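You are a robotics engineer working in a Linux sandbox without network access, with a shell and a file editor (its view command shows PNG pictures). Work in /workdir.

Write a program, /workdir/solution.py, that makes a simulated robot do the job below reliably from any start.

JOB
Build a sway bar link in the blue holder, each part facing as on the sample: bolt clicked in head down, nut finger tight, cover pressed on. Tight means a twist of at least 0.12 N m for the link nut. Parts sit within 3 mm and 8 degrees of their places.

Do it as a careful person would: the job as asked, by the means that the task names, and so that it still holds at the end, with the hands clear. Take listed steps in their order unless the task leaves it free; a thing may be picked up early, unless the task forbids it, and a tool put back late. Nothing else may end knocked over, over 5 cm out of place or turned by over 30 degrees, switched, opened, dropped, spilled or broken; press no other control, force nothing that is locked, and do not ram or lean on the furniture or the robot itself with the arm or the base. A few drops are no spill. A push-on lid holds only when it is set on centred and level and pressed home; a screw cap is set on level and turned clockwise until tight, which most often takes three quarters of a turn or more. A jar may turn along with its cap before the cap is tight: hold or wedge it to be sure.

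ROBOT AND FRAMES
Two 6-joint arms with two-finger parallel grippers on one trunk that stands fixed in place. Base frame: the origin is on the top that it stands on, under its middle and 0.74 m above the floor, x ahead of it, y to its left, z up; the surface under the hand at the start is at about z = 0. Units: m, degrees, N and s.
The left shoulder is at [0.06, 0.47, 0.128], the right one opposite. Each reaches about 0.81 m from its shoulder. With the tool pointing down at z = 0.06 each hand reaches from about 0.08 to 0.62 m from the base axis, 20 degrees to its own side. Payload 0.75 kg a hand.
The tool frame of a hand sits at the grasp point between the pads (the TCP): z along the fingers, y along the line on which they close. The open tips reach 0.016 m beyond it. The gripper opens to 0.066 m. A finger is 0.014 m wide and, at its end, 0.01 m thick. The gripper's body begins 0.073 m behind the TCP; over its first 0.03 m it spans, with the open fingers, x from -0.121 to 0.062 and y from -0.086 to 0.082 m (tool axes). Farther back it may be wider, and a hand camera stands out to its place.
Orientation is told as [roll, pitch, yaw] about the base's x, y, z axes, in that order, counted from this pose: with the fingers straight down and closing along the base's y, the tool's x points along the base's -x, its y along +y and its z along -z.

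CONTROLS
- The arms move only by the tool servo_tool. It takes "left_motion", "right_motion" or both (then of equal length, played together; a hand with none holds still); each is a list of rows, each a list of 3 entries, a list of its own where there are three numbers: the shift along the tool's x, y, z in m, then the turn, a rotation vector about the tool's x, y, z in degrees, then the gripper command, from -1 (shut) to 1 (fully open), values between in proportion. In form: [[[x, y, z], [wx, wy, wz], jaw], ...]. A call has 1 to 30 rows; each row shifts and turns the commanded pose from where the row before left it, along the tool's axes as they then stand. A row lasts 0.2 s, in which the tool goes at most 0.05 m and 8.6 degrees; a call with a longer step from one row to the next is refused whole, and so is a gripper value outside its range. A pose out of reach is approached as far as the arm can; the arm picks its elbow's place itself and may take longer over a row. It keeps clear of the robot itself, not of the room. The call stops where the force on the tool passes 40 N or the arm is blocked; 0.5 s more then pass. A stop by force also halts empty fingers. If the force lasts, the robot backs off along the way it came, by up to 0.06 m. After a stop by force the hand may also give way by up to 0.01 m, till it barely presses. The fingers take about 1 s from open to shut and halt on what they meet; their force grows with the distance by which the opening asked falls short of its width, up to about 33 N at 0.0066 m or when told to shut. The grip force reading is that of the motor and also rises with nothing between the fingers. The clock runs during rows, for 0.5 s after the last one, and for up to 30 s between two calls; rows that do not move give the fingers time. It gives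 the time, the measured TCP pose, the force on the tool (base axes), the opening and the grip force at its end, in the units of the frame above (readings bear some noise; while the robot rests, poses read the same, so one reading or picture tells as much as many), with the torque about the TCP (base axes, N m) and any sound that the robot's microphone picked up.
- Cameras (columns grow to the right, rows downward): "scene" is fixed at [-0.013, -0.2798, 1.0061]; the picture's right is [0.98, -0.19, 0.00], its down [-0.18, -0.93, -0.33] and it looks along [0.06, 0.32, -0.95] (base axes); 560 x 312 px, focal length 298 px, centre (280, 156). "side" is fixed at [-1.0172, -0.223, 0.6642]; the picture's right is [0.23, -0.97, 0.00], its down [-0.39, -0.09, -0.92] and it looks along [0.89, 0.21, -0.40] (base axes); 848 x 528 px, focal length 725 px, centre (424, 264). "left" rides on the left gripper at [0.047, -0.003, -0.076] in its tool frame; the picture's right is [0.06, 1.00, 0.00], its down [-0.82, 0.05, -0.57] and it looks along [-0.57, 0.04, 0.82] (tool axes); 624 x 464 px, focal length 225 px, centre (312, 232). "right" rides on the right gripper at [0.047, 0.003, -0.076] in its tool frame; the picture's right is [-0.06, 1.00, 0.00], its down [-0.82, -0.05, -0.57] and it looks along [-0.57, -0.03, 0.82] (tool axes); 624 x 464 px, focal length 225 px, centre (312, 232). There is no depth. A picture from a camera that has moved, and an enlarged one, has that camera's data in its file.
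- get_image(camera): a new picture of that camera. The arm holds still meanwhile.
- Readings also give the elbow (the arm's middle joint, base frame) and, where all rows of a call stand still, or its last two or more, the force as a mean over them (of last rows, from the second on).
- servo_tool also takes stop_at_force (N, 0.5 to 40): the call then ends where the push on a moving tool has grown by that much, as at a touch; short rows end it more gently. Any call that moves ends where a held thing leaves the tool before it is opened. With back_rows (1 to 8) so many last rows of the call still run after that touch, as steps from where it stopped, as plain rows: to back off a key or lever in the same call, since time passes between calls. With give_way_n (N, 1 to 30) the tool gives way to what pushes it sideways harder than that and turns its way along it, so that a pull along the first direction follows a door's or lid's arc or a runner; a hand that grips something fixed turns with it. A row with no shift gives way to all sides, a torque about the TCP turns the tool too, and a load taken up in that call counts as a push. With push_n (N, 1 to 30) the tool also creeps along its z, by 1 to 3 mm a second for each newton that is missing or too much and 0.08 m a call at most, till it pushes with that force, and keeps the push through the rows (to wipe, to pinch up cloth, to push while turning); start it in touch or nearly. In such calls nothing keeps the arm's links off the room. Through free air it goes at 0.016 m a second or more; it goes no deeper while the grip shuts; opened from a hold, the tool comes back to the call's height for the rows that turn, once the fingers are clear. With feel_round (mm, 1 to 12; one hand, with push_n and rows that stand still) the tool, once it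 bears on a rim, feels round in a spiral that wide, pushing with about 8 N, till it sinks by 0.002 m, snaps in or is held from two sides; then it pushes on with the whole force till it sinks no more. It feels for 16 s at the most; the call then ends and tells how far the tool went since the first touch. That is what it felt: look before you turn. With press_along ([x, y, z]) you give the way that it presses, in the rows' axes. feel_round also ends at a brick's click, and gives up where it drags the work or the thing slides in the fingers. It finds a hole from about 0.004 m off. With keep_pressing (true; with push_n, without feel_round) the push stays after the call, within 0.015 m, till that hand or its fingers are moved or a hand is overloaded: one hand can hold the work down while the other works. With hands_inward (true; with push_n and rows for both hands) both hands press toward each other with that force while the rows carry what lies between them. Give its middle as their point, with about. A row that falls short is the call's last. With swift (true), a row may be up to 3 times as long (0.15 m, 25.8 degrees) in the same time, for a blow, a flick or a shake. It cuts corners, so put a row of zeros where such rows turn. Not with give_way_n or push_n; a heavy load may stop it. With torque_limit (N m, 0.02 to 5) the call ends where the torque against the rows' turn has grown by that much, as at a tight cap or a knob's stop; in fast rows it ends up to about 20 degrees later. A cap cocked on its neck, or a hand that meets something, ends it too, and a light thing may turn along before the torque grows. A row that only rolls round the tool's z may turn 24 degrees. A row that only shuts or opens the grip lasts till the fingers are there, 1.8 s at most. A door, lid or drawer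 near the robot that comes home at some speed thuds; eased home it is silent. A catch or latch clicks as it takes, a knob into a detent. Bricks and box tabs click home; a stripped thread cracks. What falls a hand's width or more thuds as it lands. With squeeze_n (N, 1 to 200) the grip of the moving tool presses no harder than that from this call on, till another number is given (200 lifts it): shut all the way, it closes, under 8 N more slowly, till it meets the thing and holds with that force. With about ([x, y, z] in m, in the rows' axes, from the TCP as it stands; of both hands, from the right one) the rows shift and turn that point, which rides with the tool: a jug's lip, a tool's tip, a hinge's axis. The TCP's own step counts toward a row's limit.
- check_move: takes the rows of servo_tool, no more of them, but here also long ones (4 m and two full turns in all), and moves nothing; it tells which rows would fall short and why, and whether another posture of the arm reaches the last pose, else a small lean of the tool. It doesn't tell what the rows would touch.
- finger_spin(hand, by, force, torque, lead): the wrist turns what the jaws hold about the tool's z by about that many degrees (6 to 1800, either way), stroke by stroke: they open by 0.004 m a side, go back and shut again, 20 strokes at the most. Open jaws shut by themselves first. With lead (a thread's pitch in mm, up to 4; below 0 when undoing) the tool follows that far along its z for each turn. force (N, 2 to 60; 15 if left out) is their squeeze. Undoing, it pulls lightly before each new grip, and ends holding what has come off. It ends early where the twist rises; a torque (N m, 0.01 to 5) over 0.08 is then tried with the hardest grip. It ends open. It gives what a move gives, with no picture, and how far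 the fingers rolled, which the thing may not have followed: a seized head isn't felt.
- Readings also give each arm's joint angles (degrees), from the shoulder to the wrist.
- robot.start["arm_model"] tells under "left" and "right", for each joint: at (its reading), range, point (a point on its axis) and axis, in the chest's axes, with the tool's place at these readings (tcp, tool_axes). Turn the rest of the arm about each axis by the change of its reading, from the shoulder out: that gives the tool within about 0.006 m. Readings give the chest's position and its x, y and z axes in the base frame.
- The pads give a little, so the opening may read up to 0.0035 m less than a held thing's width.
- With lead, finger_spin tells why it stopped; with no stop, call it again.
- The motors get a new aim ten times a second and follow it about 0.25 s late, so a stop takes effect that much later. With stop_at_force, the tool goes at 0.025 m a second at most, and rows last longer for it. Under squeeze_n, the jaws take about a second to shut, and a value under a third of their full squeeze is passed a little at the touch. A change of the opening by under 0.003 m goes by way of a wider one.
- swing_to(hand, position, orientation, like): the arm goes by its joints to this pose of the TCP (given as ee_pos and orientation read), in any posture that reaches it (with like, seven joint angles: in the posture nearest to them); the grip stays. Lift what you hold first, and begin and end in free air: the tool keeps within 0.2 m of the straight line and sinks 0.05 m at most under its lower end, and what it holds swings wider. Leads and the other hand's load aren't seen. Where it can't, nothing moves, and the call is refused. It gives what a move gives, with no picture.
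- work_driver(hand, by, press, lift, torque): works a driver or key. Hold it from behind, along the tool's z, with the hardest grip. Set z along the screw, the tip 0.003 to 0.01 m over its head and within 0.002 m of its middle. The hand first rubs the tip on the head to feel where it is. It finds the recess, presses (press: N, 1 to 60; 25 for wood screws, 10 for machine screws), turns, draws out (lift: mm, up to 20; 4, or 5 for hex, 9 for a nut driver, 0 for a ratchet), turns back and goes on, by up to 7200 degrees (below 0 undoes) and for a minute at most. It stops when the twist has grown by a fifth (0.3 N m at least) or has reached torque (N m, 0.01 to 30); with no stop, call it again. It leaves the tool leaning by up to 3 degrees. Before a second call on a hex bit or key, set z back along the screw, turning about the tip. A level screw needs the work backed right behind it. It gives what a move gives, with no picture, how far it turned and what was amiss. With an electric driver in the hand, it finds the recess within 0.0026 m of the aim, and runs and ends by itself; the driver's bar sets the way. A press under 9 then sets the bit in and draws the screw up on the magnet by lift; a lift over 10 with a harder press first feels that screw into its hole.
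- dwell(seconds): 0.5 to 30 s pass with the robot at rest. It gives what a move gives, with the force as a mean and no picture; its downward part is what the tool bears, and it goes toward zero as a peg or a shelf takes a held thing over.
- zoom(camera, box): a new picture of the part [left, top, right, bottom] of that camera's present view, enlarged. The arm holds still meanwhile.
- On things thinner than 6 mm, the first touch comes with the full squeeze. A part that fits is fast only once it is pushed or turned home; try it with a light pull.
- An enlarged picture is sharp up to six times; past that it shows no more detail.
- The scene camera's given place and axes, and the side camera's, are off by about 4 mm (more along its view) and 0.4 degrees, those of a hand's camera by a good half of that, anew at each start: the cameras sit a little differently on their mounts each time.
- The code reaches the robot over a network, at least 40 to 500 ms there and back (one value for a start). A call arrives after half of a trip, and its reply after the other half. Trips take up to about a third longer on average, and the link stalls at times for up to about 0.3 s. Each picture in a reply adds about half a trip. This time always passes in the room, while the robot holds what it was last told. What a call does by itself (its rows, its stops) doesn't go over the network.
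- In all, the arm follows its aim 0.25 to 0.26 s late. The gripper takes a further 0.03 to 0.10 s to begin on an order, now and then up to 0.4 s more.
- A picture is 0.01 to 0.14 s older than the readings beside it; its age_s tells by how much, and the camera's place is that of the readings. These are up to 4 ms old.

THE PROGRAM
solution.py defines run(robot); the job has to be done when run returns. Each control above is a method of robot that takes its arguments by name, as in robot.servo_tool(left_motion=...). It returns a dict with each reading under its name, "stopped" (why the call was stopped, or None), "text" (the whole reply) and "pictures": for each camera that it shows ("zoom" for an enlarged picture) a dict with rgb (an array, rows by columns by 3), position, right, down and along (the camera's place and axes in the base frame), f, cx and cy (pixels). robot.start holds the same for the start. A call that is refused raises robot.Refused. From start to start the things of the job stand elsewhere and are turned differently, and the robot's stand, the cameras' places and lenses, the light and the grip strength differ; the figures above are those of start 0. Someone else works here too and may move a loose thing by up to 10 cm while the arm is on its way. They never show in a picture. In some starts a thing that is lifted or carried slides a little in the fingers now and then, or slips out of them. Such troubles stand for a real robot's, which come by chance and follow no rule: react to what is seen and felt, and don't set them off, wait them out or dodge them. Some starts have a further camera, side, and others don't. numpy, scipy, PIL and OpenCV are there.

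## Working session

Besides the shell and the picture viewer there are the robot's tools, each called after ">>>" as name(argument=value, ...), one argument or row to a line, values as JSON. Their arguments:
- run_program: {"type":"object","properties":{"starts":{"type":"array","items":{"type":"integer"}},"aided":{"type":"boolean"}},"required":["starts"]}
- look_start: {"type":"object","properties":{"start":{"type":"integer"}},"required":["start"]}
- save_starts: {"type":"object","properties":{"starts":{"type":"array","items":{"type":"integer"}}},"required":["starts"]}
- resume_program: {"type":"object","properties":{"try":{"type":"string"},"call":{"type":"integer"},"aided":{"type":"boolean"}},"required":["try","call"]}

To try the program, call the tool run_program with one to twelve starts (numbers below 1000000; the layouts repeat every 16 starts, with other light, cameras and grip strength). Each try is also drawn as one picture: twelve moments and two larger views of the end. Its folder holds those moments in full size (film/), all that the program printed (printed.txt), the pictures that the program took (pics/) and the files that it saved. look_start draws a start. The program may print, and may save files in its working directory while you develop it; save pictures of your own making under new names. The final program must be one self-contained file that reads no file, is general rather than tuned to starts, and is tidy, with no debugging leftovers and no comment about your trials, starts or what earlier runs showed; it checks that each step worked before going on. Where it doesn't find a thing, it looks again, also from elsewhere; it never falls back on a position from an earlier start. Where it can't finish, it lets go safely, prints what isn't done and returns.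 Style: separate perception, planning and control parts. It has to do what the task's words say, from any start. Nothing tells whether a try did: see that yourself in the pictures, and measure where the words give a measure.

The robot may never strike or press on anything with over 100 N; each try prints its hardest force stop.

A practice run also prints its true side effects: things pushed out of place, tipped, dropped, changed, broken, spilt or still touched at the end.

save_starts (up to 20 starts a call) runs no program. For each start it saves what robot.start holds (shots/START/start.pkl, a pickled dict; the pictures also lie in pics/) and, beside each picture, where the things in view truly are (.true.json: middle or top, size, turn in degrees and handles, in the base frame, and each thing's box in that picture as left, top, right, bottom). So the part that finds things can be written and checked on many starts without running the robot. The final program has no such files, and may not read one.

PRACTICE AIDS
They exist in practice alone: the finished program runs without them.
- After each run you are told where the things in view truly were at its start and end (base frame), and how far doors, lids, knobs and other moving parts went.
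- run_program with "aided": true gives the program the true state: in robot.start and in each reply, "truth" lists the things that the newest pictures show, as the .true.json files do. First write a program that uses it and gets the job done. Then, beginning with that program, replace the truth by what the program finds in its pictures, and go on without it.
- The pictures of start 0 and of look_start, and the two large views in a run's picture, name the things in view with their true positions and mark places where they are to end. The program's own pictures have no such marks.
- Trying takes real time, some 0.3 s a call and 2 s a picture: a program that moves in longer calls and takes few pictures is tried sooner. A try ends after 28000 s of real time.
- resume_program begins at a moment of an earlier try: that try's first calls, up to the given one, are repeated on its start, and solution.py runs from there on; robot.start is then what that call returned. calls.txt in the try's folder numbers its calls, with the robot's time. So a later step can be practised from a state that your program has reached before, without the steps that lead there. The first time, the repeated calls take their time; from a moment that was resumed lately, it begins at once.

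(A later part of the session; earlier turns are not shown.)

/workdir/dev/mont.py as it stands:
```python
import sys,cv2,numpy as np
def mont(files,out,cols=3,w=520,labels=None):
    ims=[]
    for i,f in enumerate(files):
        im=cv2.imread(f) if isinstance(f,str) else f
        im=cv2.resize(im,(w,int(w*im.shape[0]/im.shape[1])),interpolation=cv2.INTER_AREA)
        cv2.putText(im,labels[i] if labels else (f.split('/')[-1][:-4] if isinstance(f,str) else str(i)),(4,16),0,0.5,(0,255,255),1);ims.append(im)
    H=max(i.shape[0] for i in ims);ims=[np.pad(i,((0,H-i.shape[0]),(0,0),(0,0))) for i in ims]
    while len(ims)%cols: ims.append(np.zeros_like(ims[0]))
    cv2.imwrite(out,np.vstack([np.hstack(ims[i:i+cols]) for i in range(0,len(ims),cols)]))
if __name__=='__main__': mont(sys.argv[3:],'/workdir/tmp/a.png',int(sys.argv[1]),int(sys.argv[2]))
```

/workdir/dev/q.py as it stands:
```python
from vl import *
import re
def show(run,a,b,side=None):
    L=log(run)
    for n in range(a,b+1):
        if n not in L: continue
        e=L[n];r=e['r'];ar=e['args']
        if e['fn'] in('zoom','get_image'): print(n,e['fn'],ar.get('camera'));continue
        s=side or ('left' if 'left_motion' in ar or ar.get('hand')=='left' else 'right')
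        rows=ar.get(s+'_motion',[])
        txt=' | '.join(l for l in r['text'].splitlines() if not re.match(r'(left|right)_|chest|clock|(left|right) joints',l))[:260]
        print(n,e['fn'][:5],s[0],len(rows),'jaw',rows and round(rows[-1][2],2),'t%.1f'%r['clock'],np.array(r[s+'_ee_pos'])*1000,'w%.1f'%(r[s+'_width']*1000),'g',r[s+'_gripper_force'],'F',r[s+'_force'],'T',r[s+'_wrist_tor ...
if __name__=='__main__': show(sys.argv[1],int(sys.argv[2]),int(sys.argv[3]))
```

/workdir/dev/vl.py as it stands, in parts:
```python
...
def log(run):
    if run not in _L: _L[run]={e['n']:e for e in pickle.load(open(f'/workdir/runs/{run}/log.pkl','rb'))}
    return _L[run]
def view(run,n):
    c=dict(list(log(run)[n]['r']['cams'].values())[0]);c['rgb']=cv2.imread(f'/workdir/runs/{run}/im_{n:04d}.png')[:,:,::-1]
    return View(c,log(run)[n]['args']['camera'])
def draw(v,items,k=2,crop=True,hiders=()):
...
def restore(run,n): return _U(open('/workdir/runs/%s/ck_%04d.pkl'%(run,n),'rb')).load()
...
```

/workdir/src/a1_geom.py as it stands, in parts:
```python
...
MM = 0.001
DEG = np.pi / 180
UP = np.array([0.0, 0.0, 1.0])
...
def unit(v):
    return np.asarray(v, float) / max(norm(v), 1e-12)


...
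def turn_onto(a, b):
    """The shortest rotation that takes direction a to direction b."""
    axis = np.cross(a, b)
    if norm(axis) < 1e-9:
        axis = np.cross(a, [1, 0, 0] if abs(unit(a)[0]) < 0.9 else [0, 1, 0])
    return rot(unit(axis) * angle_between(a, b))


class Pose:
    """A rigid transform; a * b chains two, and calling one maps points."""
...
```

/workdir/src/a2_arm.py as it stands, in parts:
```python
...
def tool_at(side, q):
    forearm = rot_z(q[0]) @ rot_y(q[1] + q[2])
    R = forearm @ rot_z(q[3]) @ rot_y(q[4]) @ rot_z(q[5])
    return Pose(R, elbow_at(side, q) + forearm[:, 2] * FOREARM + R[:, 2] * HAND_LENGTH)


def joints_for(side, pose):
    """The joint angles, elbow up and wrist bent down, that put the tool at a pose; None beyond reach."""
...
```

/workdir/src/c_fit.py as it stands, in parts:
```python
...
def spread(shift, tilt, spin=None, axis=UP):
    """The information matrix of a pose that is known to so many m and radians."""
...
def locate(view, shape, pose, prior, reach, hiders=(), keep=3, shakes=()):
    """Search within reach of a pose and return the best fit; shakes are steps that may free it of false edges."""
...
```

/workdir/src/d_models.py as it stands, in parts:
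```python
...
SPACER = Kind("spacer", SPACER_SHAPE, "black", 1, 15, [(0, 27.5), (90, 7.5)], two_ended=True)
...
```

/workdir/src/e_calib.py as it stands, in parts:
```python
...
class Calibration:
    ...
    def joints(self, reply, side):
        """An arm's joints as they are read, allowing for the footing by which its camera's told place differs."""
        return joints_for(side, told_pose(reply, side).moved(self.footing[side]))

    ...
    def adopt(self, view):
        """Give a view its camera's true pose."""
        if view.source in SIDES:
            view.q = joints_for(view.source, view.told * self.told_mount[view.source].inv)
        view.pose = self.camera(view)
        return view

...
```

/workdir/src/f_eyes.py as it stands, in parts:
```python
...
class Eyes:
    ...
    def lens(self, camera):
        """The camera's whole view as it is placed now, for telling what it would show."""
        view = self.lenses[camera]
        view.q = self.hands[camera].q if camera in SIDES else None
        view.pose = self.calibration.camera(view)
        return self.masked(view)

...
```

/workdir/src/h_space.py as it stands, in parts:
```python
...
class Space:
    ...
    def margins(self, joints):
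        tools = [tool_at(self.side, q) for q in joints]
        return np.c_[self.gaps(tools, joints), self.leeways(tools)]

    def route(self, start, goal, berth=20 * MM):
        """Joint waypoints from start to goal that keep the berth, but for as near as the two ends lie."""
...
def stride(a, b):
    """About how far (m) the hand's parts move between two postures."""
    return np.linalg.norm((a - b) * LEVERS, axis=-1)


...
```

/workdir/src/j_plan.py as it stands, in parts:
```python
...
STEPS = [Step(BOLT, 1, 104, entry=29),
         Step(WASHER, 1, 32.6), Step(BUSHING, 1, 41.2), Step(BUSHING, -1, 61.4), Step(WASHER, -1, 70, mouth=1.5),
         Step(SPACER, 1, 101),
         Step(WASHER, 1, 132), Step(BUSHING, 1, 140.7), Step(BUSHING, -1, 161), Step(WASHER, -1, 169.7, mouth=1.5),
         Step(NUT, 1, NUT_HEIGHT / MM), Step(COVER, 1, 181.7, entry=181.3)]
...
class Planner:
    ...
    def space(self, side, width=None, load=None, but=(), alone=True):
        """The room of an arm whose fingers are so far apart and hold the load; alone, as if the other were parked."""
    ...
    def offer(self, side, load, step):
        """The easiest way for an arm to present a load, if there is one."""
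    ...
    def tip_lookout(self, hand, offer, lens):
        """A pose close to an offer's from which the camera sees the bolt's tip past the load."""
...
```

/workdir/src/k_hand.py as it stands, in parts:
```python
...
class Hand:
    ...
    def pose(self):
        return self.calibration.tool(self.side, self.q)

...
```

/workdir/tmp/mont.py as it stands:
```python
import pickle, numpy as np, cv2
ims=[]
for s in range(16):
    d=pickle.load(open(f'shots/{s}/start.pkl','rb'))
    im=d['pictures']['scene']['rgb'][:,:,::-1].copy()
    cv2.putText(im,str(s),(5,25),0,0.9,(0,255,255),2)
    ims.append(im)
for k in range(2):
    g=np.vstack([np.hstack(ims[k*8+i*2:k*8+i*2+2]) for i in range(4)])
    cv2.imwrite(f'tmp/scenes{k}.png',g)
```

View /workdir/tmp/a.png

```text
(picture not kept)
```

```bash
cd /workdir; cat src/c_fit.py src/d_models.py
```

```text
# ======================================================================
# Perception: pictures, and fitting a model's edges to them
# ======================================================================

class View:
    """A picture with its lens and the pose that its camera is believed to have."""

    def __init__(self, picture, source=None):
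        self.source, self.q = source, None
        self.rgb = np.ascontiguousarray(picture["rgb"])
        self.f = float(picture["f"])
        self.centre = np.array([picture["cx"], picture["cy"]], float)
        self.size = np.array(self.rgb.shape[1::-1])
        axes = np.array([picture["right"], picture["down"], picture["along"]], float).T
        self.told = Pose(Rotation.from_matrix(axes).as_matrix(), picture["position"])
        self.pose = self.told
        self.blind = np.zeros(self.rgb.shape[:2], bool)
        self.tone = np.sqrt(self.rgb.astype(np.float32) + 6)
        self.blurred = {}

    def pixels(self, points):
        q = self.pose.inv(points)
        return self.centre + self.f * q[..., :2] / np.maximum(q[..., 2:], 1e-3)

    def ray(self, pixel):
        pixel = np.asarray(pixel, float)
        return np.concatenate([(pixel - self.centre) / self.f, np.ones_like(pixel[..., :1])], -1) @ self.pose.R.T

    def at_height(self, pixel, z):
        way = self.ray(pixel)
        return self.pose.p + way * (z - self.pose.p[2]) / way[..., 2:]

    def pixel_size(self, point):
        return max(self.pose.inv(point)[2], 0.02) / self.f

    def shows(self, points, margin=2):
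        uv = self.pixels(points)
        ok = (uv > margin).all(-1) & (uv < self.size - margin).all(-1)
        ij = np.clip(uv, 0, self.size - 1).astype(int)
        return ok & ~self.blind[ij[..., 1], ij[..., 0]]

    def sample(self, uv, blur):
        if blur not in self.blurred:
            self.blurred[blur] = cv2.GaussianBlur(self.tone, (0, 0), blur)
        uv = (uv - 0.5).astype(np.float32)
        return cv2.remap(self.blurred[blur], uv[..., 0], uv[..., 1], cv2.INTER_LINEAR,
                         borderMode=cv2.BORDER_REPLICATE)


class Fit:
    """A fitted pose in the base frame and in the camera's, the share of edges that were found, and how firm it is."""

    def __init__(self, view, pose, score=0.0, information=None, count=0):
        self.pose, self.seen, self.score, self.count = pose, view.pose.inv * pose, score, count
        self.information = np.zeros((6, 6)) if information is None else information

    def worth(self):
        return self.score * np.sqrt(self.count)


def best_of(fits):
    return max(fits, key=lambda fit: fit.score)


def spread(shift, tilt, spin=None, axis=UP):
    """The information matrix of a pose that is known to so many m and radians."""
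    information = np.zeros((6, 6))
    information[:3, :3] = np.diag(1 / np.broadcast_to(shift, 3) ** 2)
    along = np.outer(axis, axis)
    information[3:, 3:] = (np.eye(3) - along) / tilt ** 2 + along / (spin or tilt) ** 2
    return information


def pinned(point, pose, shift):
    """The information matrix of a pose of which one point is known to so many m."""
    slope = np.c_[np.eye(3), -np.cross(np.eye(3), point - pose.p)]
    return slope.T @ slope / shift ** 2


def visible_edges(view, shape, pose, hiders=(), spacing=5):
    """Points on the edges that the view shows of a shape, with their pixels and normals there."""
    step = spacing * view.pixel_size(pose((shape.low + shape.high) / 2))
    points, tangents = shape.edges(pose.inv(view.pose.p), min(step, shape.size / 25))
    points, tangents = pose(points), tangents @ pose.R.T
    keep = view.shows(points)
    for hider in hiders:
        keep &= ~hider(points, view.pose.p)
    points, tangents = points[keep], tangents[keep]
    uv = view.pixels(points)
    along = view.pixels(points + 1e-4 * tangents) - uv
    length = np.maximum(np.linalg.norm(along, axis=1), 1e-9)
    keep = np.diff(np.cumsum(np.minimum(1.3 * length / length.max(initial=1e-9), 1)).astype(int), prepend=0) > 0
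    return points[keep], uv[keep], (np.c_[-along[:, 1], along[:, 0]] / length[:, None])[keep]


def hidden_by(shape, pose):
    """A test of which points a shape at a pose hides from an eye."""
    def test(points, eye):
        if len(points) == 0:
            return np.zeros(0, bool)
        local, eye = pose.inv(points), pose.inv(eye)
        way = eye - local
        way /= np.linalg.norm(way, axis=1)[:, None]
        nearest = (((shape.low + shape.high) / 2 - local) * way).sum(1)
        march = nearest[:, None] + np.linspace(-0.5, 0.5, 60) * shape.size
        return (shape.inside(local[:, None] + march[..., None] * way[:, None]) & (march > 0.3 * MM)).any(1)
    return test


def edge_strength(view, uv, normals, reach, stride=1.0):
    """How strongly the picture changes across each edge point, at offsets along its normal."""
    offsets = np.arange(-reach - 1, reach + 2) * stride
    line = uv[:, None] + offsets[:, None] * normals[:, None]
    side = 1.5 * np.c_[normals[:, 1], -normals[:, 0]][:, None]
    blur = 0.7 if stride < 1.5 else 1.5
    middle, left, right = (view.sample(line + k * side, blur) for k in (0, -1, 1))
    profile = (middle + left + right) / 3
    across = np.linalg.norm(profile[:, 2:] - profile[:, :-2], axis=2) / 2
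    along = np.linalg.norm(left - right, axis=2)[:, 1:-1] / 3 * stride
    return offsets[1:-1], np.maximum(across - 0.7 * along, 0)


def find_edges(view, uv, normals, scatter):
    """For each edge point the offset of the likeliest edge along its normal, and a weight of 0 to 1."""
    stride = max(1.0, scatter / 5)
    offsets, strength = edge_strength(view, uv, normals, int(2.5 * scatter / stride) + 2, stride)
    before, here, after = strength[:, :-2], strength[:, 1:-1], strength[:, 2:]
    peak = (here >= before) & (here > after)
    clear = np.maximum(here - 0.5 * np.median(strength, axis=1)[:, None], 0)
    worth = peak * clear / (clear + EDGE_CONTRAST)
    best = (worth * np.exp(-0.5 * (offsets[1:-1] / (1.3 * scatter)) ** 2)).argmax(1)
    rows = np.arange(len(uv))
    a, b, c = before[rows, best], here[rows, best], after[rows, best]
    fine = np.clip(0.5 * (a - c) / np.minimum(a - 2 * b + c, -1e-6), -0.5, 0.5)
    return offsets[1:-1][best] + fine * stride, worth[rows, best]


EDGE_CONTRAST = 0.2


def edge_jacobian(view, points, normals, origin):
    """Pixels by which edge points move along their normals for a step of the pose about origin."""
    q = view.pose.inv(points)
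    slope = np.c_[normals, -(normals * q[:, :2]).sum(1) / q[:, 2]] * view.f / q[:, 2:]
    slope = slope @ view.pose.R.T
    return np.c_[slope, np.cross(points - origin, slope)]


def fit_edges(view, shape, pose, prior, scatters=(6, 4, 2.5, 1.5, 1.2), hiders=(), anchor=None):
    """Refine a pose until the shape's edges lie on the picture's; prior ties it to the anchor."""
    anchor = anchor or pose
    information, score, points = np.zeros((6, 6)), 0.0, []
    for scatter in scatters:
        points, uv, normals = visible_edges(view, shape, pose, hiders)
        if len(points) < 12:
            return Fit(view, pose)
        found, worth = find_edges(view, uv, normals, scatter)
        jacobian = edge_jacobian(view, points, normals, pose.p)
        drift, step = pose.minus(anchor), np.zeros(6)
        noise = max(0.35, 0.25 * scatter) ** 2 * max(1.0, len(points) / 30)
        for _ in range(6):
            miss = found - jacobian @ step
            weight = worth / (1 + (miss / (0.6 * scatter)) ** 2) ** 2
            information = jacobian.T @ (jacobian * weight[:, None]) / noise
            step = np.linalg.solve(information + prior, jacobian.T @ (weight * found) / noise - prior @ drift)
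        pose = pose.nudged(step)
        score = float(np.mean(worth * np.exp(-0.5 * (found - jacobian @ step) ** 2)))
    return Fit(view, pose, score, information, len(points))


def slide_to_edges(view, shape, pose, reach, hiders=(), keep=3):
    """The best places for a shape when it is slid across the picture by up to reach (m)."""
    points, uv, normals = visible_edges(view, shape, pose, hiders, spacing=7)
    if len(points) < 12:
        return [pose]
    middle = points.mean(0)
    scale = view.pixel_size(middle)
    shrink = float(np.clip(shape.size / scale / 130, 1, 4))
    low, high = (np.clip(x, 0, view.size).astype(int) for x in (uv.min(0) - reach / scale - 16, uv.max(0) + reach / scale + 16))
    small = cv2.resize(view.tone[low[1]:high[1], low[0]:high[0]], None, fx=1 / shrink, fy=1 / shrink, interpolation=cv2.INTER_AREA)
    small = cv2.GaussianBlur(small, (0, 0), 0.7)
    gx, gy = (cv2.Sobel(small, cv2.CV_32F, *d) / 8 for d in ((1, 0), (0, 1)))
    span = int(reach / scale / shrink) + 1
    total = np.zeros((2 * span + 1, 2 * span + 1), np.float32)
    sector = np.round(np.arctan2(normals[:, 1], normals[:, 0]) / (np.pi / 8)).astype(int) % 8
    for k in np.unique(sector):
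        c, s = np.cos(k * np.pi / 8), np.sin(k * np.pi / 8)
        across = np.linalg.norm(gx * c + gy * s, axis=2) - np.linalg.norm(gy * c - gx * s, axis=2)
        across = np.maximum(across, 0)
        layer = cv2.GaussianBlur(across / (across + 1.5 * EDGE_CONTRAST), (0, 0), 1.0)
        layer = np.pad(layer.astype(np.float32), span + 1)
        for u, v in ((uv[sector == k] - low) / shrink).astype(int) + 1:
            total += layer[v:v + 2 * span + 1, u:u + 2 * span + 1]
    peaks = np.argwhere(total == cv2.dilate(total, np.ones((5, 5))))
    peaks = peaks[np.argsort(-total[peaks[:, 0], peaks[:, 1]])][:keep]
    return [pose.moved(view.pose.R[:, :2] @ (peak[::-1] - span) * shrink * scale) for peak in peaks]


def locate(view, shape, pose, prior, reach, hiders=(), keep=3, shakes=()):
    """Search within reach of a pose and return the best fit; shakes are steps that may free it of false edges."""
    fits = [fit_edges(view, shape, start, prior, hiders=hiders)
            for start in slide_to_edges(view, shape, pose, reach, hiders, keep)]
    for step in shakes:
        fits.append(fit_edges(view, shape, max(fits, key=Fit.worth).pose.nudged(step), prior, hiders=hiders))
    return max(fits, key=Fit.worth)


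def depth_shakes(view, pose, share=0.025):
    return [np.r_[sign * share * (pose.p - view.pose.p), 0, 0, 0] for sign in (1, -1)]


def turn_shakes(angle):
    return [sign * angle * np.eye(6)[k] for k in (3, 4) for sign in (1, -1)]


# ======================================================================
# Perception: the things of the job (sizes in mm, z along each part's axis)
# ======================================================================

def bore(radius, low, high):
    pocket = post(radius, low, high)
    pocket.solid = cv2.dilate(pocket.solid.astype(np.uint8), np.ones((5, 5))).astype(bool)
    return pocket


def peg(at, top):
    return Lathe([(0, 9), (7.5, 9), (7.5, 19), (4, 19), (4, top), (0, top)], at)


WASHER_SHAPE = Shape([Lathe([(5.46, -3.56), (12.6, -3.56), (16.62, 0.53), (16.62, 3.52), (15.34, 3.52), (12.29, -1.55),
                             (5.46, -1.55)])])
BUSHING_SHAPE = Shape([Lathe([(6.61, -10.34), (10.58, -10.34), (13.12, -6.19), (14.05, -2.64), (14.05, 4.81), (13.27, 5.75),
                              (9.01, 5.75), (9.01, 9.8), (8.56, 10.3), (6.34, 10.3), (5.27, 8.31), (5.27, -8.31)],
                             crease=48 * DEG)])
SPACER_SHAPE = Shape([Lathe([(5.39, -27.5), (7.56, -27.5), (8.02, -26.9), (8.02, 26.9), (7.56, 27.5), (5.39, 27.5)])])
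COVER_SHAPE = Shape([Lathe([(10.8, -8.6), (13.23, -8.6), (13.23, 7.12), (11.7, 8.6), (0, 8.6), (0, 6), (10.8, 6)])])
NUT_SHAPE = Shape([Prism(hexagon(17.08), -4, 4)], [bore(5.37, -4, 4)])
BOLT_SHAPE = Shape([Prism(hexagon(16.2), -82, -76.5), Prism(hexagon(16.2), -76.5, -75.6, hexagon(13.8)),
                    Lathe([(0, -75.6), (4.75, -75.6), (4.75, 53.4), (4.9, 53.5), (4.9, 80.73), (3.92, 82), (0, 82)])])
BOLT_END = Shape([Lathe([(0, -16.6), (4.9, -16.6), (4.9, 10.73), (3.92, 12), (0, 12)])])
BOLT_HEAD = Shape(BOLT_SHAPE.solids[:2] + [post(4.75, -75.6, -45)])
BOLT_TIP = Pose(None, (0, 0, 0.07))
HOLDER = Shape([Prism(rectangle(69.4, 109.4), 0, 7.7), post(12, 8, 29)]
               + [post(7, 8, 9.3, (0, y)) for y in (-42, 42)]
               + [Prism(hexagon(10, (0, y), 0), 9.3, 14) for y in (-42, 42)],
               [Prism(hexagon(17.1, turn=0), 23, 29, skin=-0.05 * MM)])
HOLDER_STUDS = Shape(HOLDER.solids[1:])
BOARD = Shape([Prism(rectangle(140, 210), 0, 9)])
BOLT_CUP = Shape([Lathe([(10, 9), (14, 9), (14, 34), (10, 34)], (-30, 65))])
BOLT_BOARD = Shape(BOARD.solids + BOLT_CUP.solids + [peg((-30, 0), 33), peg((35, -65), 25)])
NUT_BOARD = Shape(BOARD.solids + [peg((-30, 0), 25), post(8, 9, 11.5, (35, -65))])


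class Kind:
    """A kind of part: its shape and colour, and the (tilt in degrees, height in mm) at which it can lie."""

    def __init__(self, name, shape, colour, count, width, rests, two_ended=False):
        self.name, self.shape, self.colour, self.count = name, shape, colour, count
        self.width, self.rests, self.two_ended = width * MM, rests, two_ended
        self.radius, self.half = max(shape.high[:2]), shape.high[2]


WASHER = Kind("washer", WASHER_SHAPE, "gold", 4, 32, [(0, 3.5), (180, 3.3)])
BUSHING = Kind("bushing", BUSHING_SHAPE, "red", 4, 27, [(0, 10), (180, 10), (90, 13.5), (65, 13), (30, 14), (125, 14)])
SPACER = Kind("spacer", SPACER_SHAPE, "black", 1, 15, [(0, 27.5), (90, 7.5)], two_ended=True)
COVER = Kind("cover", COVER_SHAPE, "yellow", 1, 25, [(0, 8.5), (180, 8.3), (90, 12.5)])
NUT = Kind("nut", NUT_SHAPE, "steel", 1, 17, [(0, 4), (90, 8.5)], two_ended=True)
BOLT = Kind("bolt", BOLT_SHAPE, "steel", 1, 10, [(91, 6.5)])
KINDS = (BUSHING, COVER, SPACER, WASHER, NUT, BOLT)
FLIPPED = rot_y(np.pi)
FIXTURES = {"holder": HOLDER, "bolt board": BOLT_BOARD, "nut board": NUT_BOARD}
SHARED_PEGS = [(BUSHING, Pose(FLIPPED, (0.035, 0.065, 0.0293))), (WASHER, Pose(None, (0.035, 0, 0.0225))),
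               (WASHER, Pose(FLIPPED, (-0.03, -0.065, 0.0176)))]
PEGGED = {"bolt board": SHARED_PEGS + [(BOLT, Pose(None, (-0.03, 0.065, 0.091)))],
          "nut board": SHARED_PEGS + [(NUT, Pose(None, (-0.03, 0.065, 0.023)))], "holder": []}
STUDS = {"holder": [(0, 0, 12, 29), (0, 42, 7, 14), (0, -42, 7, 14)],
         "bolt board": [(-30, 65, 14, 34), (35, 65, 6, 33), (35, 0, 6, 26), (-30, -65, 6, 26), (-30, 0, 7, 33), (35, -65, 7, 25)],
         "nut board": [(-30, 65, 6, 26), (35, 65, 6, 33), (35, 0, 6, 26), (-30, -65, 6, 26), (-30, 0, 7, 25), (35, -65, 8, 12)]}
SAMPLE = Shape([Prism(rectangle(78, 78), 0, 20), Placed(COVER_SHAPE, Pose(None, (0, 0, 0.1795)))])
SAMPLE_BULK = Shape([post(58, 0, 22), post(20, 22, 192)])
POLE = Shape([Prism(hexagon(38), 95, 600, hexagon(38, (-184, 0))), post(52, 0, 50), post(42, 50, 85), post(30, 85, 112)])
ARM_FOOT = Shape([post(112, 0, 20), post(66, 20, 200), Prism(np.array(rectangle(140, 104)) - (135, 0), 0, 72)])
TIP_X, TIP_Z = 2.4 * MM, 16.7 * MM


def fingertips(width):
    """The outline that the hand's camera shows of its two fingertips, in the tool's frame."""
    outline = np.array([(12.9, 8.9, -5.3), (7.6, 1.85, 16.7), (7.6, 0, 16.7), (-2.8, 0, 16.7), (-8.1, 1.55, -5.3)])
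    return Shape([Wire((outline + [0, width / MM / 2, 0]) * [1, sign, 1]) for sign in (-1, 1)])


def fingers(width):
    """A shape that holds both fingers, in the tool's frame."""
    def section(sign, x_low, x_high, y_low, y_high):
        corners = [(x_high, y_low), (x_high, y_high), (x_low, y_high), (x_low, y_low)]
        return [(x, sign * (y + width / MM / 2)) for x, y in corners][::sign]
    return Shape([Prism(section(sign, -25.5, 30.5, 5.8, 34), -73, 17.2, section(sign, -3.2, 8.0, -0.4, 2.4))
                  for sign in (-1, 1)])
```

```bash
cd /workdir/dev; ls ../runs/046_start111/ck*; cat ../src/f_eyes.py | sed -n 1,50p; python3 - <<'E'
from vl import *
run='046_start111'
job=restore(run,240);rig=job.rig
L=log(run)
ims=[]
def vw(n):
    v=view(run,n);m=max(k for k in L if k<n and L[k]['fn']=='servo_tool');v.q=rig.calibration.joints(L[m]['r'],v.source);return rig.calibration.adopt(v)
for n,p,ax in ((282,[238.09,84.31,9.92],[-0.9,-0.43,0.1]),(284,[239.08,82.24,9.19],[-0.9,-0.43,0.1]),(300,[238.78,82.84,8.62],[-0.9,-0.43,0.1])):
    v=vw(n);po=Pose(turn_onto(UP,unit(np.array(ax))),np.array(p)*MM)
    cv2.imwrite(f'/workdir/tmp/t{n}.png',draw(v,[(SPACER.shape,po)]))
    tr=Pose(turn_onto(UP,unit(np.array([0.875,0.485,0]))),np.array([238.4,83.8,7.5])*MM)
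    f=locate(v,SPACER.shape,tr,spread(5*MM,10*DEG),8*MM)
    print(n,v.source,f.score,f.pose.p*1000,f.pose.axis)
    cv2.imwrite(f'/workdir/tmp/u{n}.png',draw(v,[(SPACER.shape,f.pose)]))
E
python3 mont.py 3 480 ../tmp/t282.png ../tmp/t284.png ../tmp/t300.png ../tmp/u282.png ../tmp/u284.png ../tmp/u300.png; grep -n "def best_fit" -B22 -A22 ../src/g_detect.py
```

```text
../runs/046_start111/ck_0047.pkl
../runs/046_start111/ck_0063.pkl
../runs/046_start111/ck_0090.pkl
../runs/046_start111/ck_0104.pkl
../runs/046_start111/ck_0122.pkl
../runs/046_start111/ck_0138.pkl
../runs/046_start111/ck_0161.pkl
../runs/046_start111/ck_0172.pkl
../runs/046_start111/ck_0189.pkl
../runs/046_start111/ck_0225.pkl
../runs/046_start111/ck_0240.pkl


# ======================================================================
# Perception: taking pictures
# ======================================================================

def corners(shape, pose):
    return pose(np.array(np.meshgrid(*zip(shape.low, shape.high))).reshape(3, -1).T)


class Eyes:
    """Takes pictures and gives them their cameras' true poses."""

    def __init__(self, link, calibration, hands):
        self.link, self.calibration, self.hands = link, calibration, hands
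        self.lenses = {name: View(link.start["pictures"][name], name) for name in (*SIDES, "scene")}

    def lens(self, camera):
        """The camera's whole view as it is placed now, for telling what it would show."""
        view = self.lenses[camera]
        view.q = self.hands[camera].q if camera in SIDES else None
        view.pose = self.calibration.camera(view)
        return self.masked(view)

    def masked(self, view):
        if view.source in SIDES:
            tool, mask = self.calibration.tool(view.source, view.q), np.zeros(view.blind.shape, np.uint8)
            for finger in fingers(self.hands[view.source].width).solids:
                outline = view.pixels(tool([a + share * (b - a) for a, b in finger.lines[:4] for share in (0.1, 1)]))
                cv2.fillConvexPoly(mask, cv2.convexHull(outline.astype(np.int32)), 1)
            view.blind = cv2.dilate(mask, np.ones((5, 5))) > 0
        return view

    def taken(self, picture, camera):
        """The view of a new picture, which also tells where its arm has come to rest."""
        view = self.calibration.adopt(View(picture, camera))
        if camera in SIDES:
            self.hands[camera].q = view.q
        return self.masked(view)

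    def whole(self, camera):
        return self.taken(self.link("get_image", camera=camera)["pictures"][camera], camera)

    def enlarged(self, camera, box):
        return self.taken(self.link("zoom", camera=camera, box=[int(round(x)) for x in box])["pictures"]["zoom"], camera)

    def at(self, camera, points, margin):
        """An enlarged picture that holds the points, with a margin (m) around them."""
        lens = self.lens(camera)
        uv = np.clip(lens.pixels(points), 0, lens.size)
282 left 0.4162804148270069 [242.5   83.34   6.02] [0.85 0.52 0.04]
284 left 0.6310438443065908 [238.07  83.33   9.66] [0.87 0.49 0.01]
300 left 0.5092415313788317 [238.77  85.     9.19] [0.87 0.5  0.01]
232-    fits = [attempt(pivot * Pose(rot_y(angle)) * pivot.inv * pose) for angle in angles]
233-    return best_of(fit_held(view, kind.shape, fit.pose, hiders) for fit in sorted(fits, key=lambda fit: -fit.score)[:3])
234-
235-
236-def fit_head(view, pose, reach):
237-    """Fit the bolt to an enlarged picture of its head, with its other end staying where the pose has it."""
238-    pivot, head = pose(BOLT_TIP.p), -0.079 * UP
239-    prior = pinned(pivot, pose, 0.1 * MM) + spread(0.01, 3 * DEG, 20 * DEG, pose.axis)
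240-    shank = [lambda points, eye: pose.inv(points)[:, 2] > -0.062]
241-
242-    def swung(start, place):
243-        R = turn_onto(start(head) - pivot, place - pivot)
244-        return fit_edges(view, BOLT_HEAD, Pose(R @ start.R, pivot + R @ (start.p - pivot)), prior, (2, 1.5, 1.2), shank)
245-
246-    turned = [pose * Pose(rot_z(a * DEG)) for a in range(-30, 30, 8)]
247-    rough = best_of(swung(start, slid(head)) for start in turned
248-                    for slid in slide_to_edges(view, BOLT_HEAD, start, reach, shank, keep=2)).pose
249-    across = unit(np.cross(view.pose.R[:, 0], pose.axis))
250-    fit_head.all = [swung(rough, rough(head) + shift * MM * across) for shift in np.arange(-2.8, 3, 0.4)]  #D
251-    return best_of(swung(rough, rough(head) + shift * MM * across) for shift in np.arange(-2.8, 3, 0.4))
252-
253-
254:def best_fit(view, kind, poses, hiders=(), height=4 * MM, tilt=12 * DEG):
255-    """The best fit of a part from several first guesses."""
256-    def refine(pose, anchor, scatters):
257-        prior = spread((0.01, 0.01, height), tilt, 20 * DEG, anchor.axis)
258-        return fit_edges(view, kind.shape, pose, prior, scatters, hiders, anchor)
259-    rough = max(3.0, 1.5 * MM / view.pixel_size(poses[0].p))
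260-    first = sorted(((refine(pose, pose, (rough, 0.6 * rough, 2)), pose) for pose in poses), key=lambda x: -x[0].score)
261-    fits = [refine(fit.pose, anchor, (0.6 * rough, 0.4 * rough + 1, 2, 1.5, 1.2)) for fit, anchor in first[:5]]
262-    best_fit.all = fits  #D
263-    return best_of(fits)
```

View /workdir/tmp/a.png

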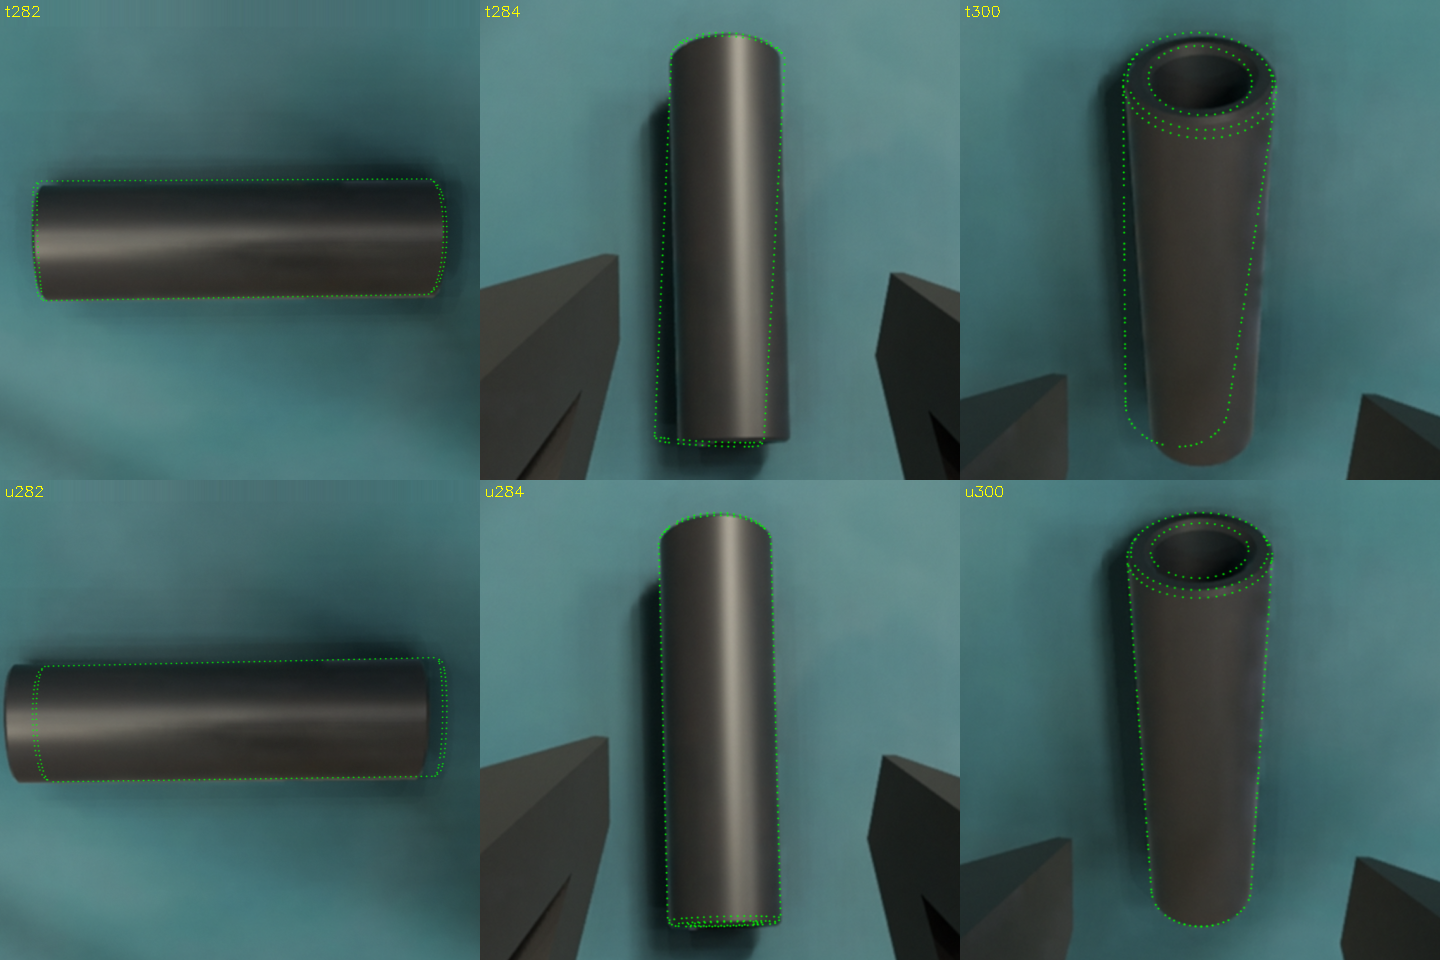

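```bash
cd /workdir/dev; python3 q.py 046_start112 141 152; grep -n "shakes" ../src/*.py; sed -n 195,233p ../src/g_detect.py; awk -F'[][]' '$2>=149 && $2<=160' ../runs/046_start112/notes.txt | cut -c1-200
```

```text
141 zoom left
142 servo l 30 jaw -1.0 t295.1 [ 81.  -43.3 196.8] w26.1 g 20.8 F [5.3, 17.9, 13.7] T -0.6 q6 -10.4  
143 zoom left
144 zoom left
145 servo l 6 jaw -1.0 t297.8 [ 80.6 -43.2 196.8] w26.1 g 21.3 F [10.5, 29.5, 13.7] T -0.71 q6 -8.5  
146 servo l 5 jaw -1.0 t299.5 [ 78.1 -44.5 204.5] w26.4 g 20.6 F [1.7, -1.2, -8.1] T 0.02 q6 -7.0  
147 servo l 2 jaw -1.0 t300.8 [ 62.1 -52.8 199.8] w26.4 g 21.0 F [1.2, 12.0, 0.2] T 0.01 q6 -6.0  
148 zoom left
149 zoom left
150 servo l 4 jaw -1.0 t303.0 [ 62.  -52.7 199.7] w26.4 g 21.1 F [1.9, -3.6, -4.5] T 0.02 q6 -6.3  
151 servo l 2 jaw -1.0 t304.1 [ 61.5 -52.7 200.4] w26.4 g 21.3 F [0.6, -11.6, 0.3] T -0.02 q6 -5.9  
152 servo l 1 jaw -1.0 t304.9 [ 61.1 -52.8 200.7] w26.4 g 20.9 F [1.1, -12.0, 1.1] T 0.0 q6 -6.1  
../src/c_fit.py:201:def locate(view, shape, pose, prior, reach, hiders=(), keep=3, shakes=()):
../src/c_fit.py:202:    """Search within reach of a pose and return the best fit; shakes are steps that may free it of false edges."""
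../src/c_fit.py:205:    for step in shakes:
../src/c_fit.py:210:def depth_shakes(view, pose, share=0.025):
../src/c_fit.py:214:def turn_shakes(angle):
../src/g_detect.py:98:    for step in depth_shakes(view, pose) + turn_shakes(2.5 * DEG):
../src/l_rig.py:73:                     shakes=depth_shakes(view, tool, 0.015))
    contrast = (1 - core / np.maximum(rim, 1)) * (cv2.erode(value, disc(8)) > 0)
    spots = np.argwhere((contrast > 0.2) & (contrast == cv2.dilate(contrast, disc(6))))
    return [(view.pixels(np.r_[plan[i, j], 2 * SPACER.half]), float(contrast[i, j])) for i, j in spots]


def resting_poses(view, kind, pixel, floor, way=None):
    """The ways that a part seen at a pixel may lie; floor gives the height of what is under a point."""
    poses = []
    for tilt, height in kind.rests:
        point = view.at_height(pixel, height * MM)
        point = view.at_height(pixel, height * MM + floor(point))
        if tilt % 180 == 0:
            ways = [heading(0)]
        elif way is not None and kind.half > 2 * kind.radius:
            ways = [way] if kind.two_ended else [way, -way]
        else:
            ways = [heading(a * DEG) for a in range(0, 180 if kind.two_ended else 360, 45)]
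        poses += [pose_along(np.cos(tilt * DEG) * UP + np.sin(tilt * DEG) * w, point) for w in ways]
    return [pose * Pose(rot_z(a * DEG)) for pose in poses for a in ((0, 20, 40) if kind is NUT else (0,))]


def spins(shape, pose):
    """A pose, and for the nut's corners some more that are turned about its axis."""
    return [pose * Pose(rot_z(a * DEG)) for a in ((0, 20, -20) if shape is NUT.shape else (0,))]


def fit_held(view, shape, pose, hiders=()):
    """Fit a part that the fingers hold, near a pose."""
    prior = spread(3 * MM, (1 if shape is BOLT_END else 5) * DEG, 20 * DEG, pose.axis)
    return best_of(locate(view, shape, start, prior, 4 * MM, hiders, keep=2) for start in spins(shape, pose))


def fit_swivelled(view, kind, pose, pivot, hiders=()):
    """Fit a part that may have slid in the fingers and turned by any angle about the line between them."""
    def attempt(start):
        return locate(view, kind.shape, start, spread(5 * MM, 10 * DEG, 20 * DEG, start.axis), 9 * MM, hiders, keep=1)
    angles = np.arange(0, 180 if kind in (NUT,) else 360, 15) * DEG
    fits = [attempt(pivot * Pose(rot_y(angle)) * pivot.inv * pose) for angle in angles]
    return best_of(fit_held(view, kind.shape, fit.pose, hiders) for fit in sorted(fits, key=lambda fit: -fit.score)[:3])
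[149] sight 0.58 143 [-1.11 -1.43 -1.23  0.57 -0.03  0.01] [ 69.01 -53.98 172.77]
[160] settled 11 [0.12 0.04 0.16] 0.12 [0.04 1.14 0.63]
```

```bash
cd /workdir; ls tmp | grep src_bak; grep -n "away" tmp/src_bak_ctx*/h_space.py | cut -c1-220; grep -n "travel(" src/*.py | cut -c1-170; sed -n 90,102p src/g_detect.py; cd dev; python3 - <<'E'
from vl import *
run='046_start112'
rig=restore(run,141);h=rig.hands['left'];P=rig.planner
step=STEPS[2];offer=P.offer('left',h.load,step)
goal=P.tip_lookout(h,offer,rig.eyes.lens('left'))
path=P.route(h,goal,10*MM)
sp=P.space('left',max(h.width,h.opening),h.load,alone=False)
for a,b in zip(path,path[1:]):
    J=np.linspace(a,b,60)
    for q,m in list(zip(J,sp.margins(J)))[-14:]: print(tool_at('left',q).p*1000,m*1000,round(stride(q,path[-1])*1000))
print(len(path))
E
```

```text
src_bak_ctx3
src_bak_ctx4
src_bak_ctx5
src_bak_ctx6
src_bak_ctx7
tmp/src_bak_ctx3/h_space.py:136:            away = np.array([stride(joints, end) for end in ends])
tmp/src_bak_ctx3/h_space.py:137:            return np.minimum(berth, (end_gaps[:, None] - 1.5 * MM + 0.1 * away).min(0))
tmp/src_bak_ctx4/h_space.py:136:            away = np.array([stride(joints, end) for end in ends])
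tmp/src_bak_ctx4/h_space.py:137:            return np.minimum(berth, (end_gaps[:, None] - 1.5 * MM + 0.1 * away).min(0))
tmp/src_bak_ctx5/h_space.py:137:            away = np.array([stride(joints, end) for end in ends])
tmp/src_bak_ctx5/h_space.py:138:            return np.minimum(berth, (end_gaps[:, None] - 1.5 * MM + 0.1 * away).min(0))
tmp/src_bak_ctx6/h_space.py:137:            away = np.array([stride(joints, end) for end in ends])
tmp/src_bak_ctx6/h_space.py:138:            return np.minimum(berth, (end_gaps[:, None] - 1.5 * MM + 0.1 * away).min(0))
tmp/src_bak_ctx7/h_space.py:137:            away = np.array([stride(joints, end) for end in ends])
tmp/src_bak_ctx7/h_space.py:138:            return np.minimum(berth, (end_gaps[:, None] - 1.5 * MM + 0.1 * away).min(0))
src/l_rig.py:28:    def travel(self, hand, goal, berth=20 * MM, but=()):
src/l_rig.py:63:        self.travel(hand, pose, 15 * MM)
src/l_rig.py:94:                self.travel(hand, pose)
src/m_skills.py:54:        self.rig.travel(hand, grasp.backed(HOVER))
src/m_skills.py:129:        self.rig.travel(hand, tool.moved(0.035 * UP), 12 * MM)
src/n_build.py:36:        self.rig.travel(hand, self.planner.tip_lookout(hand, offer, self.eyes.lens(hand.side)), 10 * MM)
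src/n_build.py:43:        self.rig.travel(hand, offer.tool(12 * MM), 8 * MM)
src/n_build.py:141:        self.rig.travel(hand, tool, 10 * MM)
        return norm(a.pose.minus(b.pose) * np.repeat([1, 0.1], 3)) > 1.5 * MM
    prior, ray = spread(30 * MM, 5 * DEG), pose.p - view.pose.p
    changes = product((-0.08, 0, 0.08), (-5 * DEG, 0, 5 * DEG)) if doubt > 3 * MM else product((-0.025, 0, 0.025), [0])
    starts = [pose.nudged(np.r_[farther * ray, turn * unit(ray)]) for farther, turn in changes]
    fits = sorted((fit_edges(view, bare, slid, prior, (10, 7, 4, 2.5, 1.5), hiders) for start in starts
                   for slid in slide_to_edges(view, bare, start, 3 * doubt + 3 * MM, hiders, keep=1)), key=Fit.worth)
    rivals = fits[-1:] + [fit for fit in fits if apart(fit, fits[-1])][-1:]
    best = best_of(fit_edges(view, stocked, fit.pose, prior, hiders=hiders) for fit in rivals)
    for step in depth_shakes(view, pose) + turn_shakes(2.5 * DEG):
        fit = fit_edges(view, bare, best.pose.nudged(step), prior, hiders=hiders)
        if apart(fit, best):
            best = best_of([best, fit_edges(view, stocked, fit.pose, prior, (2.5, 1.5, 1.2), hiders)])
    return best
[ 96.62  83.07 167.36] [ 43.26 219.53] 168
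[102.26  80.87 171.34] [ 49.57 224.1 ] 166
[107.99  78.76 175.4 ] [ 50.  228.7] 165
[113.82  76.76 179.54] [ 50.   233.33] 165
[119.74  74.86 183.76] [ 50.   237.98] 165
[125.75  73.06 188.06] [ 50.   242.66] 167
[131.84  71.39 192.44] [ 50.   247.37] 169
[138.02  69.83 196.9 ] [ 50.   252.09] 171
[144.28  68.39 201.44] [ 50.   256.83] 175
[150.62  67.09 206.06] [ 50.   261.59] 179
[157.03  65.91 210.76] [ 50.   266.37] 184
[163.52  64.88 215.54] [ 50.   271.15] 189
[170.07  63.99 220.4 ] [ 50.   275.95] 195
[176.69  63.24 225.34] [ 50.   280.76] 201
[ 98.62 -28.24 213.39] [ 19.89 319.48] 44
[ 96.51 -29.85 213.28] [ 17.85 320.29] 41
[ 94.38 -31.45 213.16] [ 15.73 321.1 ] 37
[ 92.24 -33.02 213.06] [ 13.68 321.92] 34
[ 90.08 -34.58 212.96] [ 11.91 322.15] 31
[ 87.91 -36.12 212.86] [ 10.52 321.84] 27
[ 85.72 -37.64 212.77] [  9.41 321.53] 24
[ 83.52 -39.13 212.69] [  8.16 321.22] 20
[ 81.3  -40.61 212.61] [  7.31 320.92] 17
[ 79.07 -42.07 212.53] [  6.93 320.61] 14
[ 76.82 -43.51 212.47] [  6.92 320.3 ] 10
[ 74.56 -44.93 212.4 ] [  6.94 319.99] 7
[ 72.29 -46.33 212.34] [  6.97 319.68] 3
[ 70.   -47.71 212.29] [  7.01 319.37] 0
3
```

```bash
cd /workdir/dev; python3 - <<'E'
from vl import *
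run='046_start112';L=log(run)
for n in (142,145,146,147):
    r=L[n]['r'];print(n,r['left_joint angles'],r['left_wrist_torque'],r['left_elbow'],r['left_orientation'],r['right_ee_pos'],r['right_force'])
rig=restore(run,141);h=rig.hands['left']
q=h.aim
po=tool_at('left',q)
for row in L[142]['args']['left_motion']:
    po=po*Pose(Rotation.from_rotvec(np.array(row[1])*DEG).as_matrix(),row[0])
print(po.p*1000,joints_for('left',po)/DEG,len(L[142]['args']['left_motion']))
print(L[142]['r']['text'][-400:])
E
cd ../runs/046_start112; python3 ../../dev/mont.py 2 620 im_0143.png im_0144.png im_0148.png im_0149.png
```

```text
142 [87.4, 4.0, 0.0, 104.0, 1.5, 24.2, -10.4] [0.68, -0.17, -0.6] [0.0645, 0.3931, 0.4225] [9.3, -47.2, -100.8] [0.2673, -0.4736, 0.2793] [1.1, -0.9, 0.2]
145 [87.7, 3.7, 0.0, 104.8, -0.1, 22.7, -8.5] [0.92, -0.04, -0.71] [0.0644, 0.3914, 0.4237] [9.7, -48.1, -100.6] [0.2673, -0.4736, 0.2793] [0.6, 0.7, 0.2]
146 [88.0, 3.6, 0.0, 103.3, -0.3, 24.7, -7.0] [-0.32, 0.04, 0.02] [0.0587, 0.3921, 0.4237] [8.3, -48.0, -98.9] [0.2673, -0.4736, 0.2794] [1.3, -0.5, 1.4]
147 [89.6, 4.9, 0.0, 103.2, 0.8, 22.1, -6.0] [0.36, -0.1, 0.01] [0.0618, 0.3853, 0.4221] [5.8, -49.6, -97.7] [0.2673, -0.4736, 0.2794] [0.6, 0.2, -0.1]
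[ 60.95 -50.72 202.65] [-89.91   4.42 103.15   0.1   22.77   7.  ] 30
3, 1.3, -3.1]
right_force: [1.1, -0.9, 0.2]
right_wrist_torque: [0.06, 0.0, 0.0]
right_width: 0.0657
right_gripper_force: 0.1
right_joint angles: [-0.8, -26.9, 0.0, 106.0, -0.2, 102.2, 2.2]
right_elbow: [-0.023, -0.4683, 0.424]
left joints allow a turn about the tool's z of: [60.0, -180.0]
chest position: [-0.0, 0.0003, 0.1282]
chest axes: [[1.0, 0.0, 0.0], [0.0, 1.0, -0.0002], [0.0, 0.0002, 1.0]]
```

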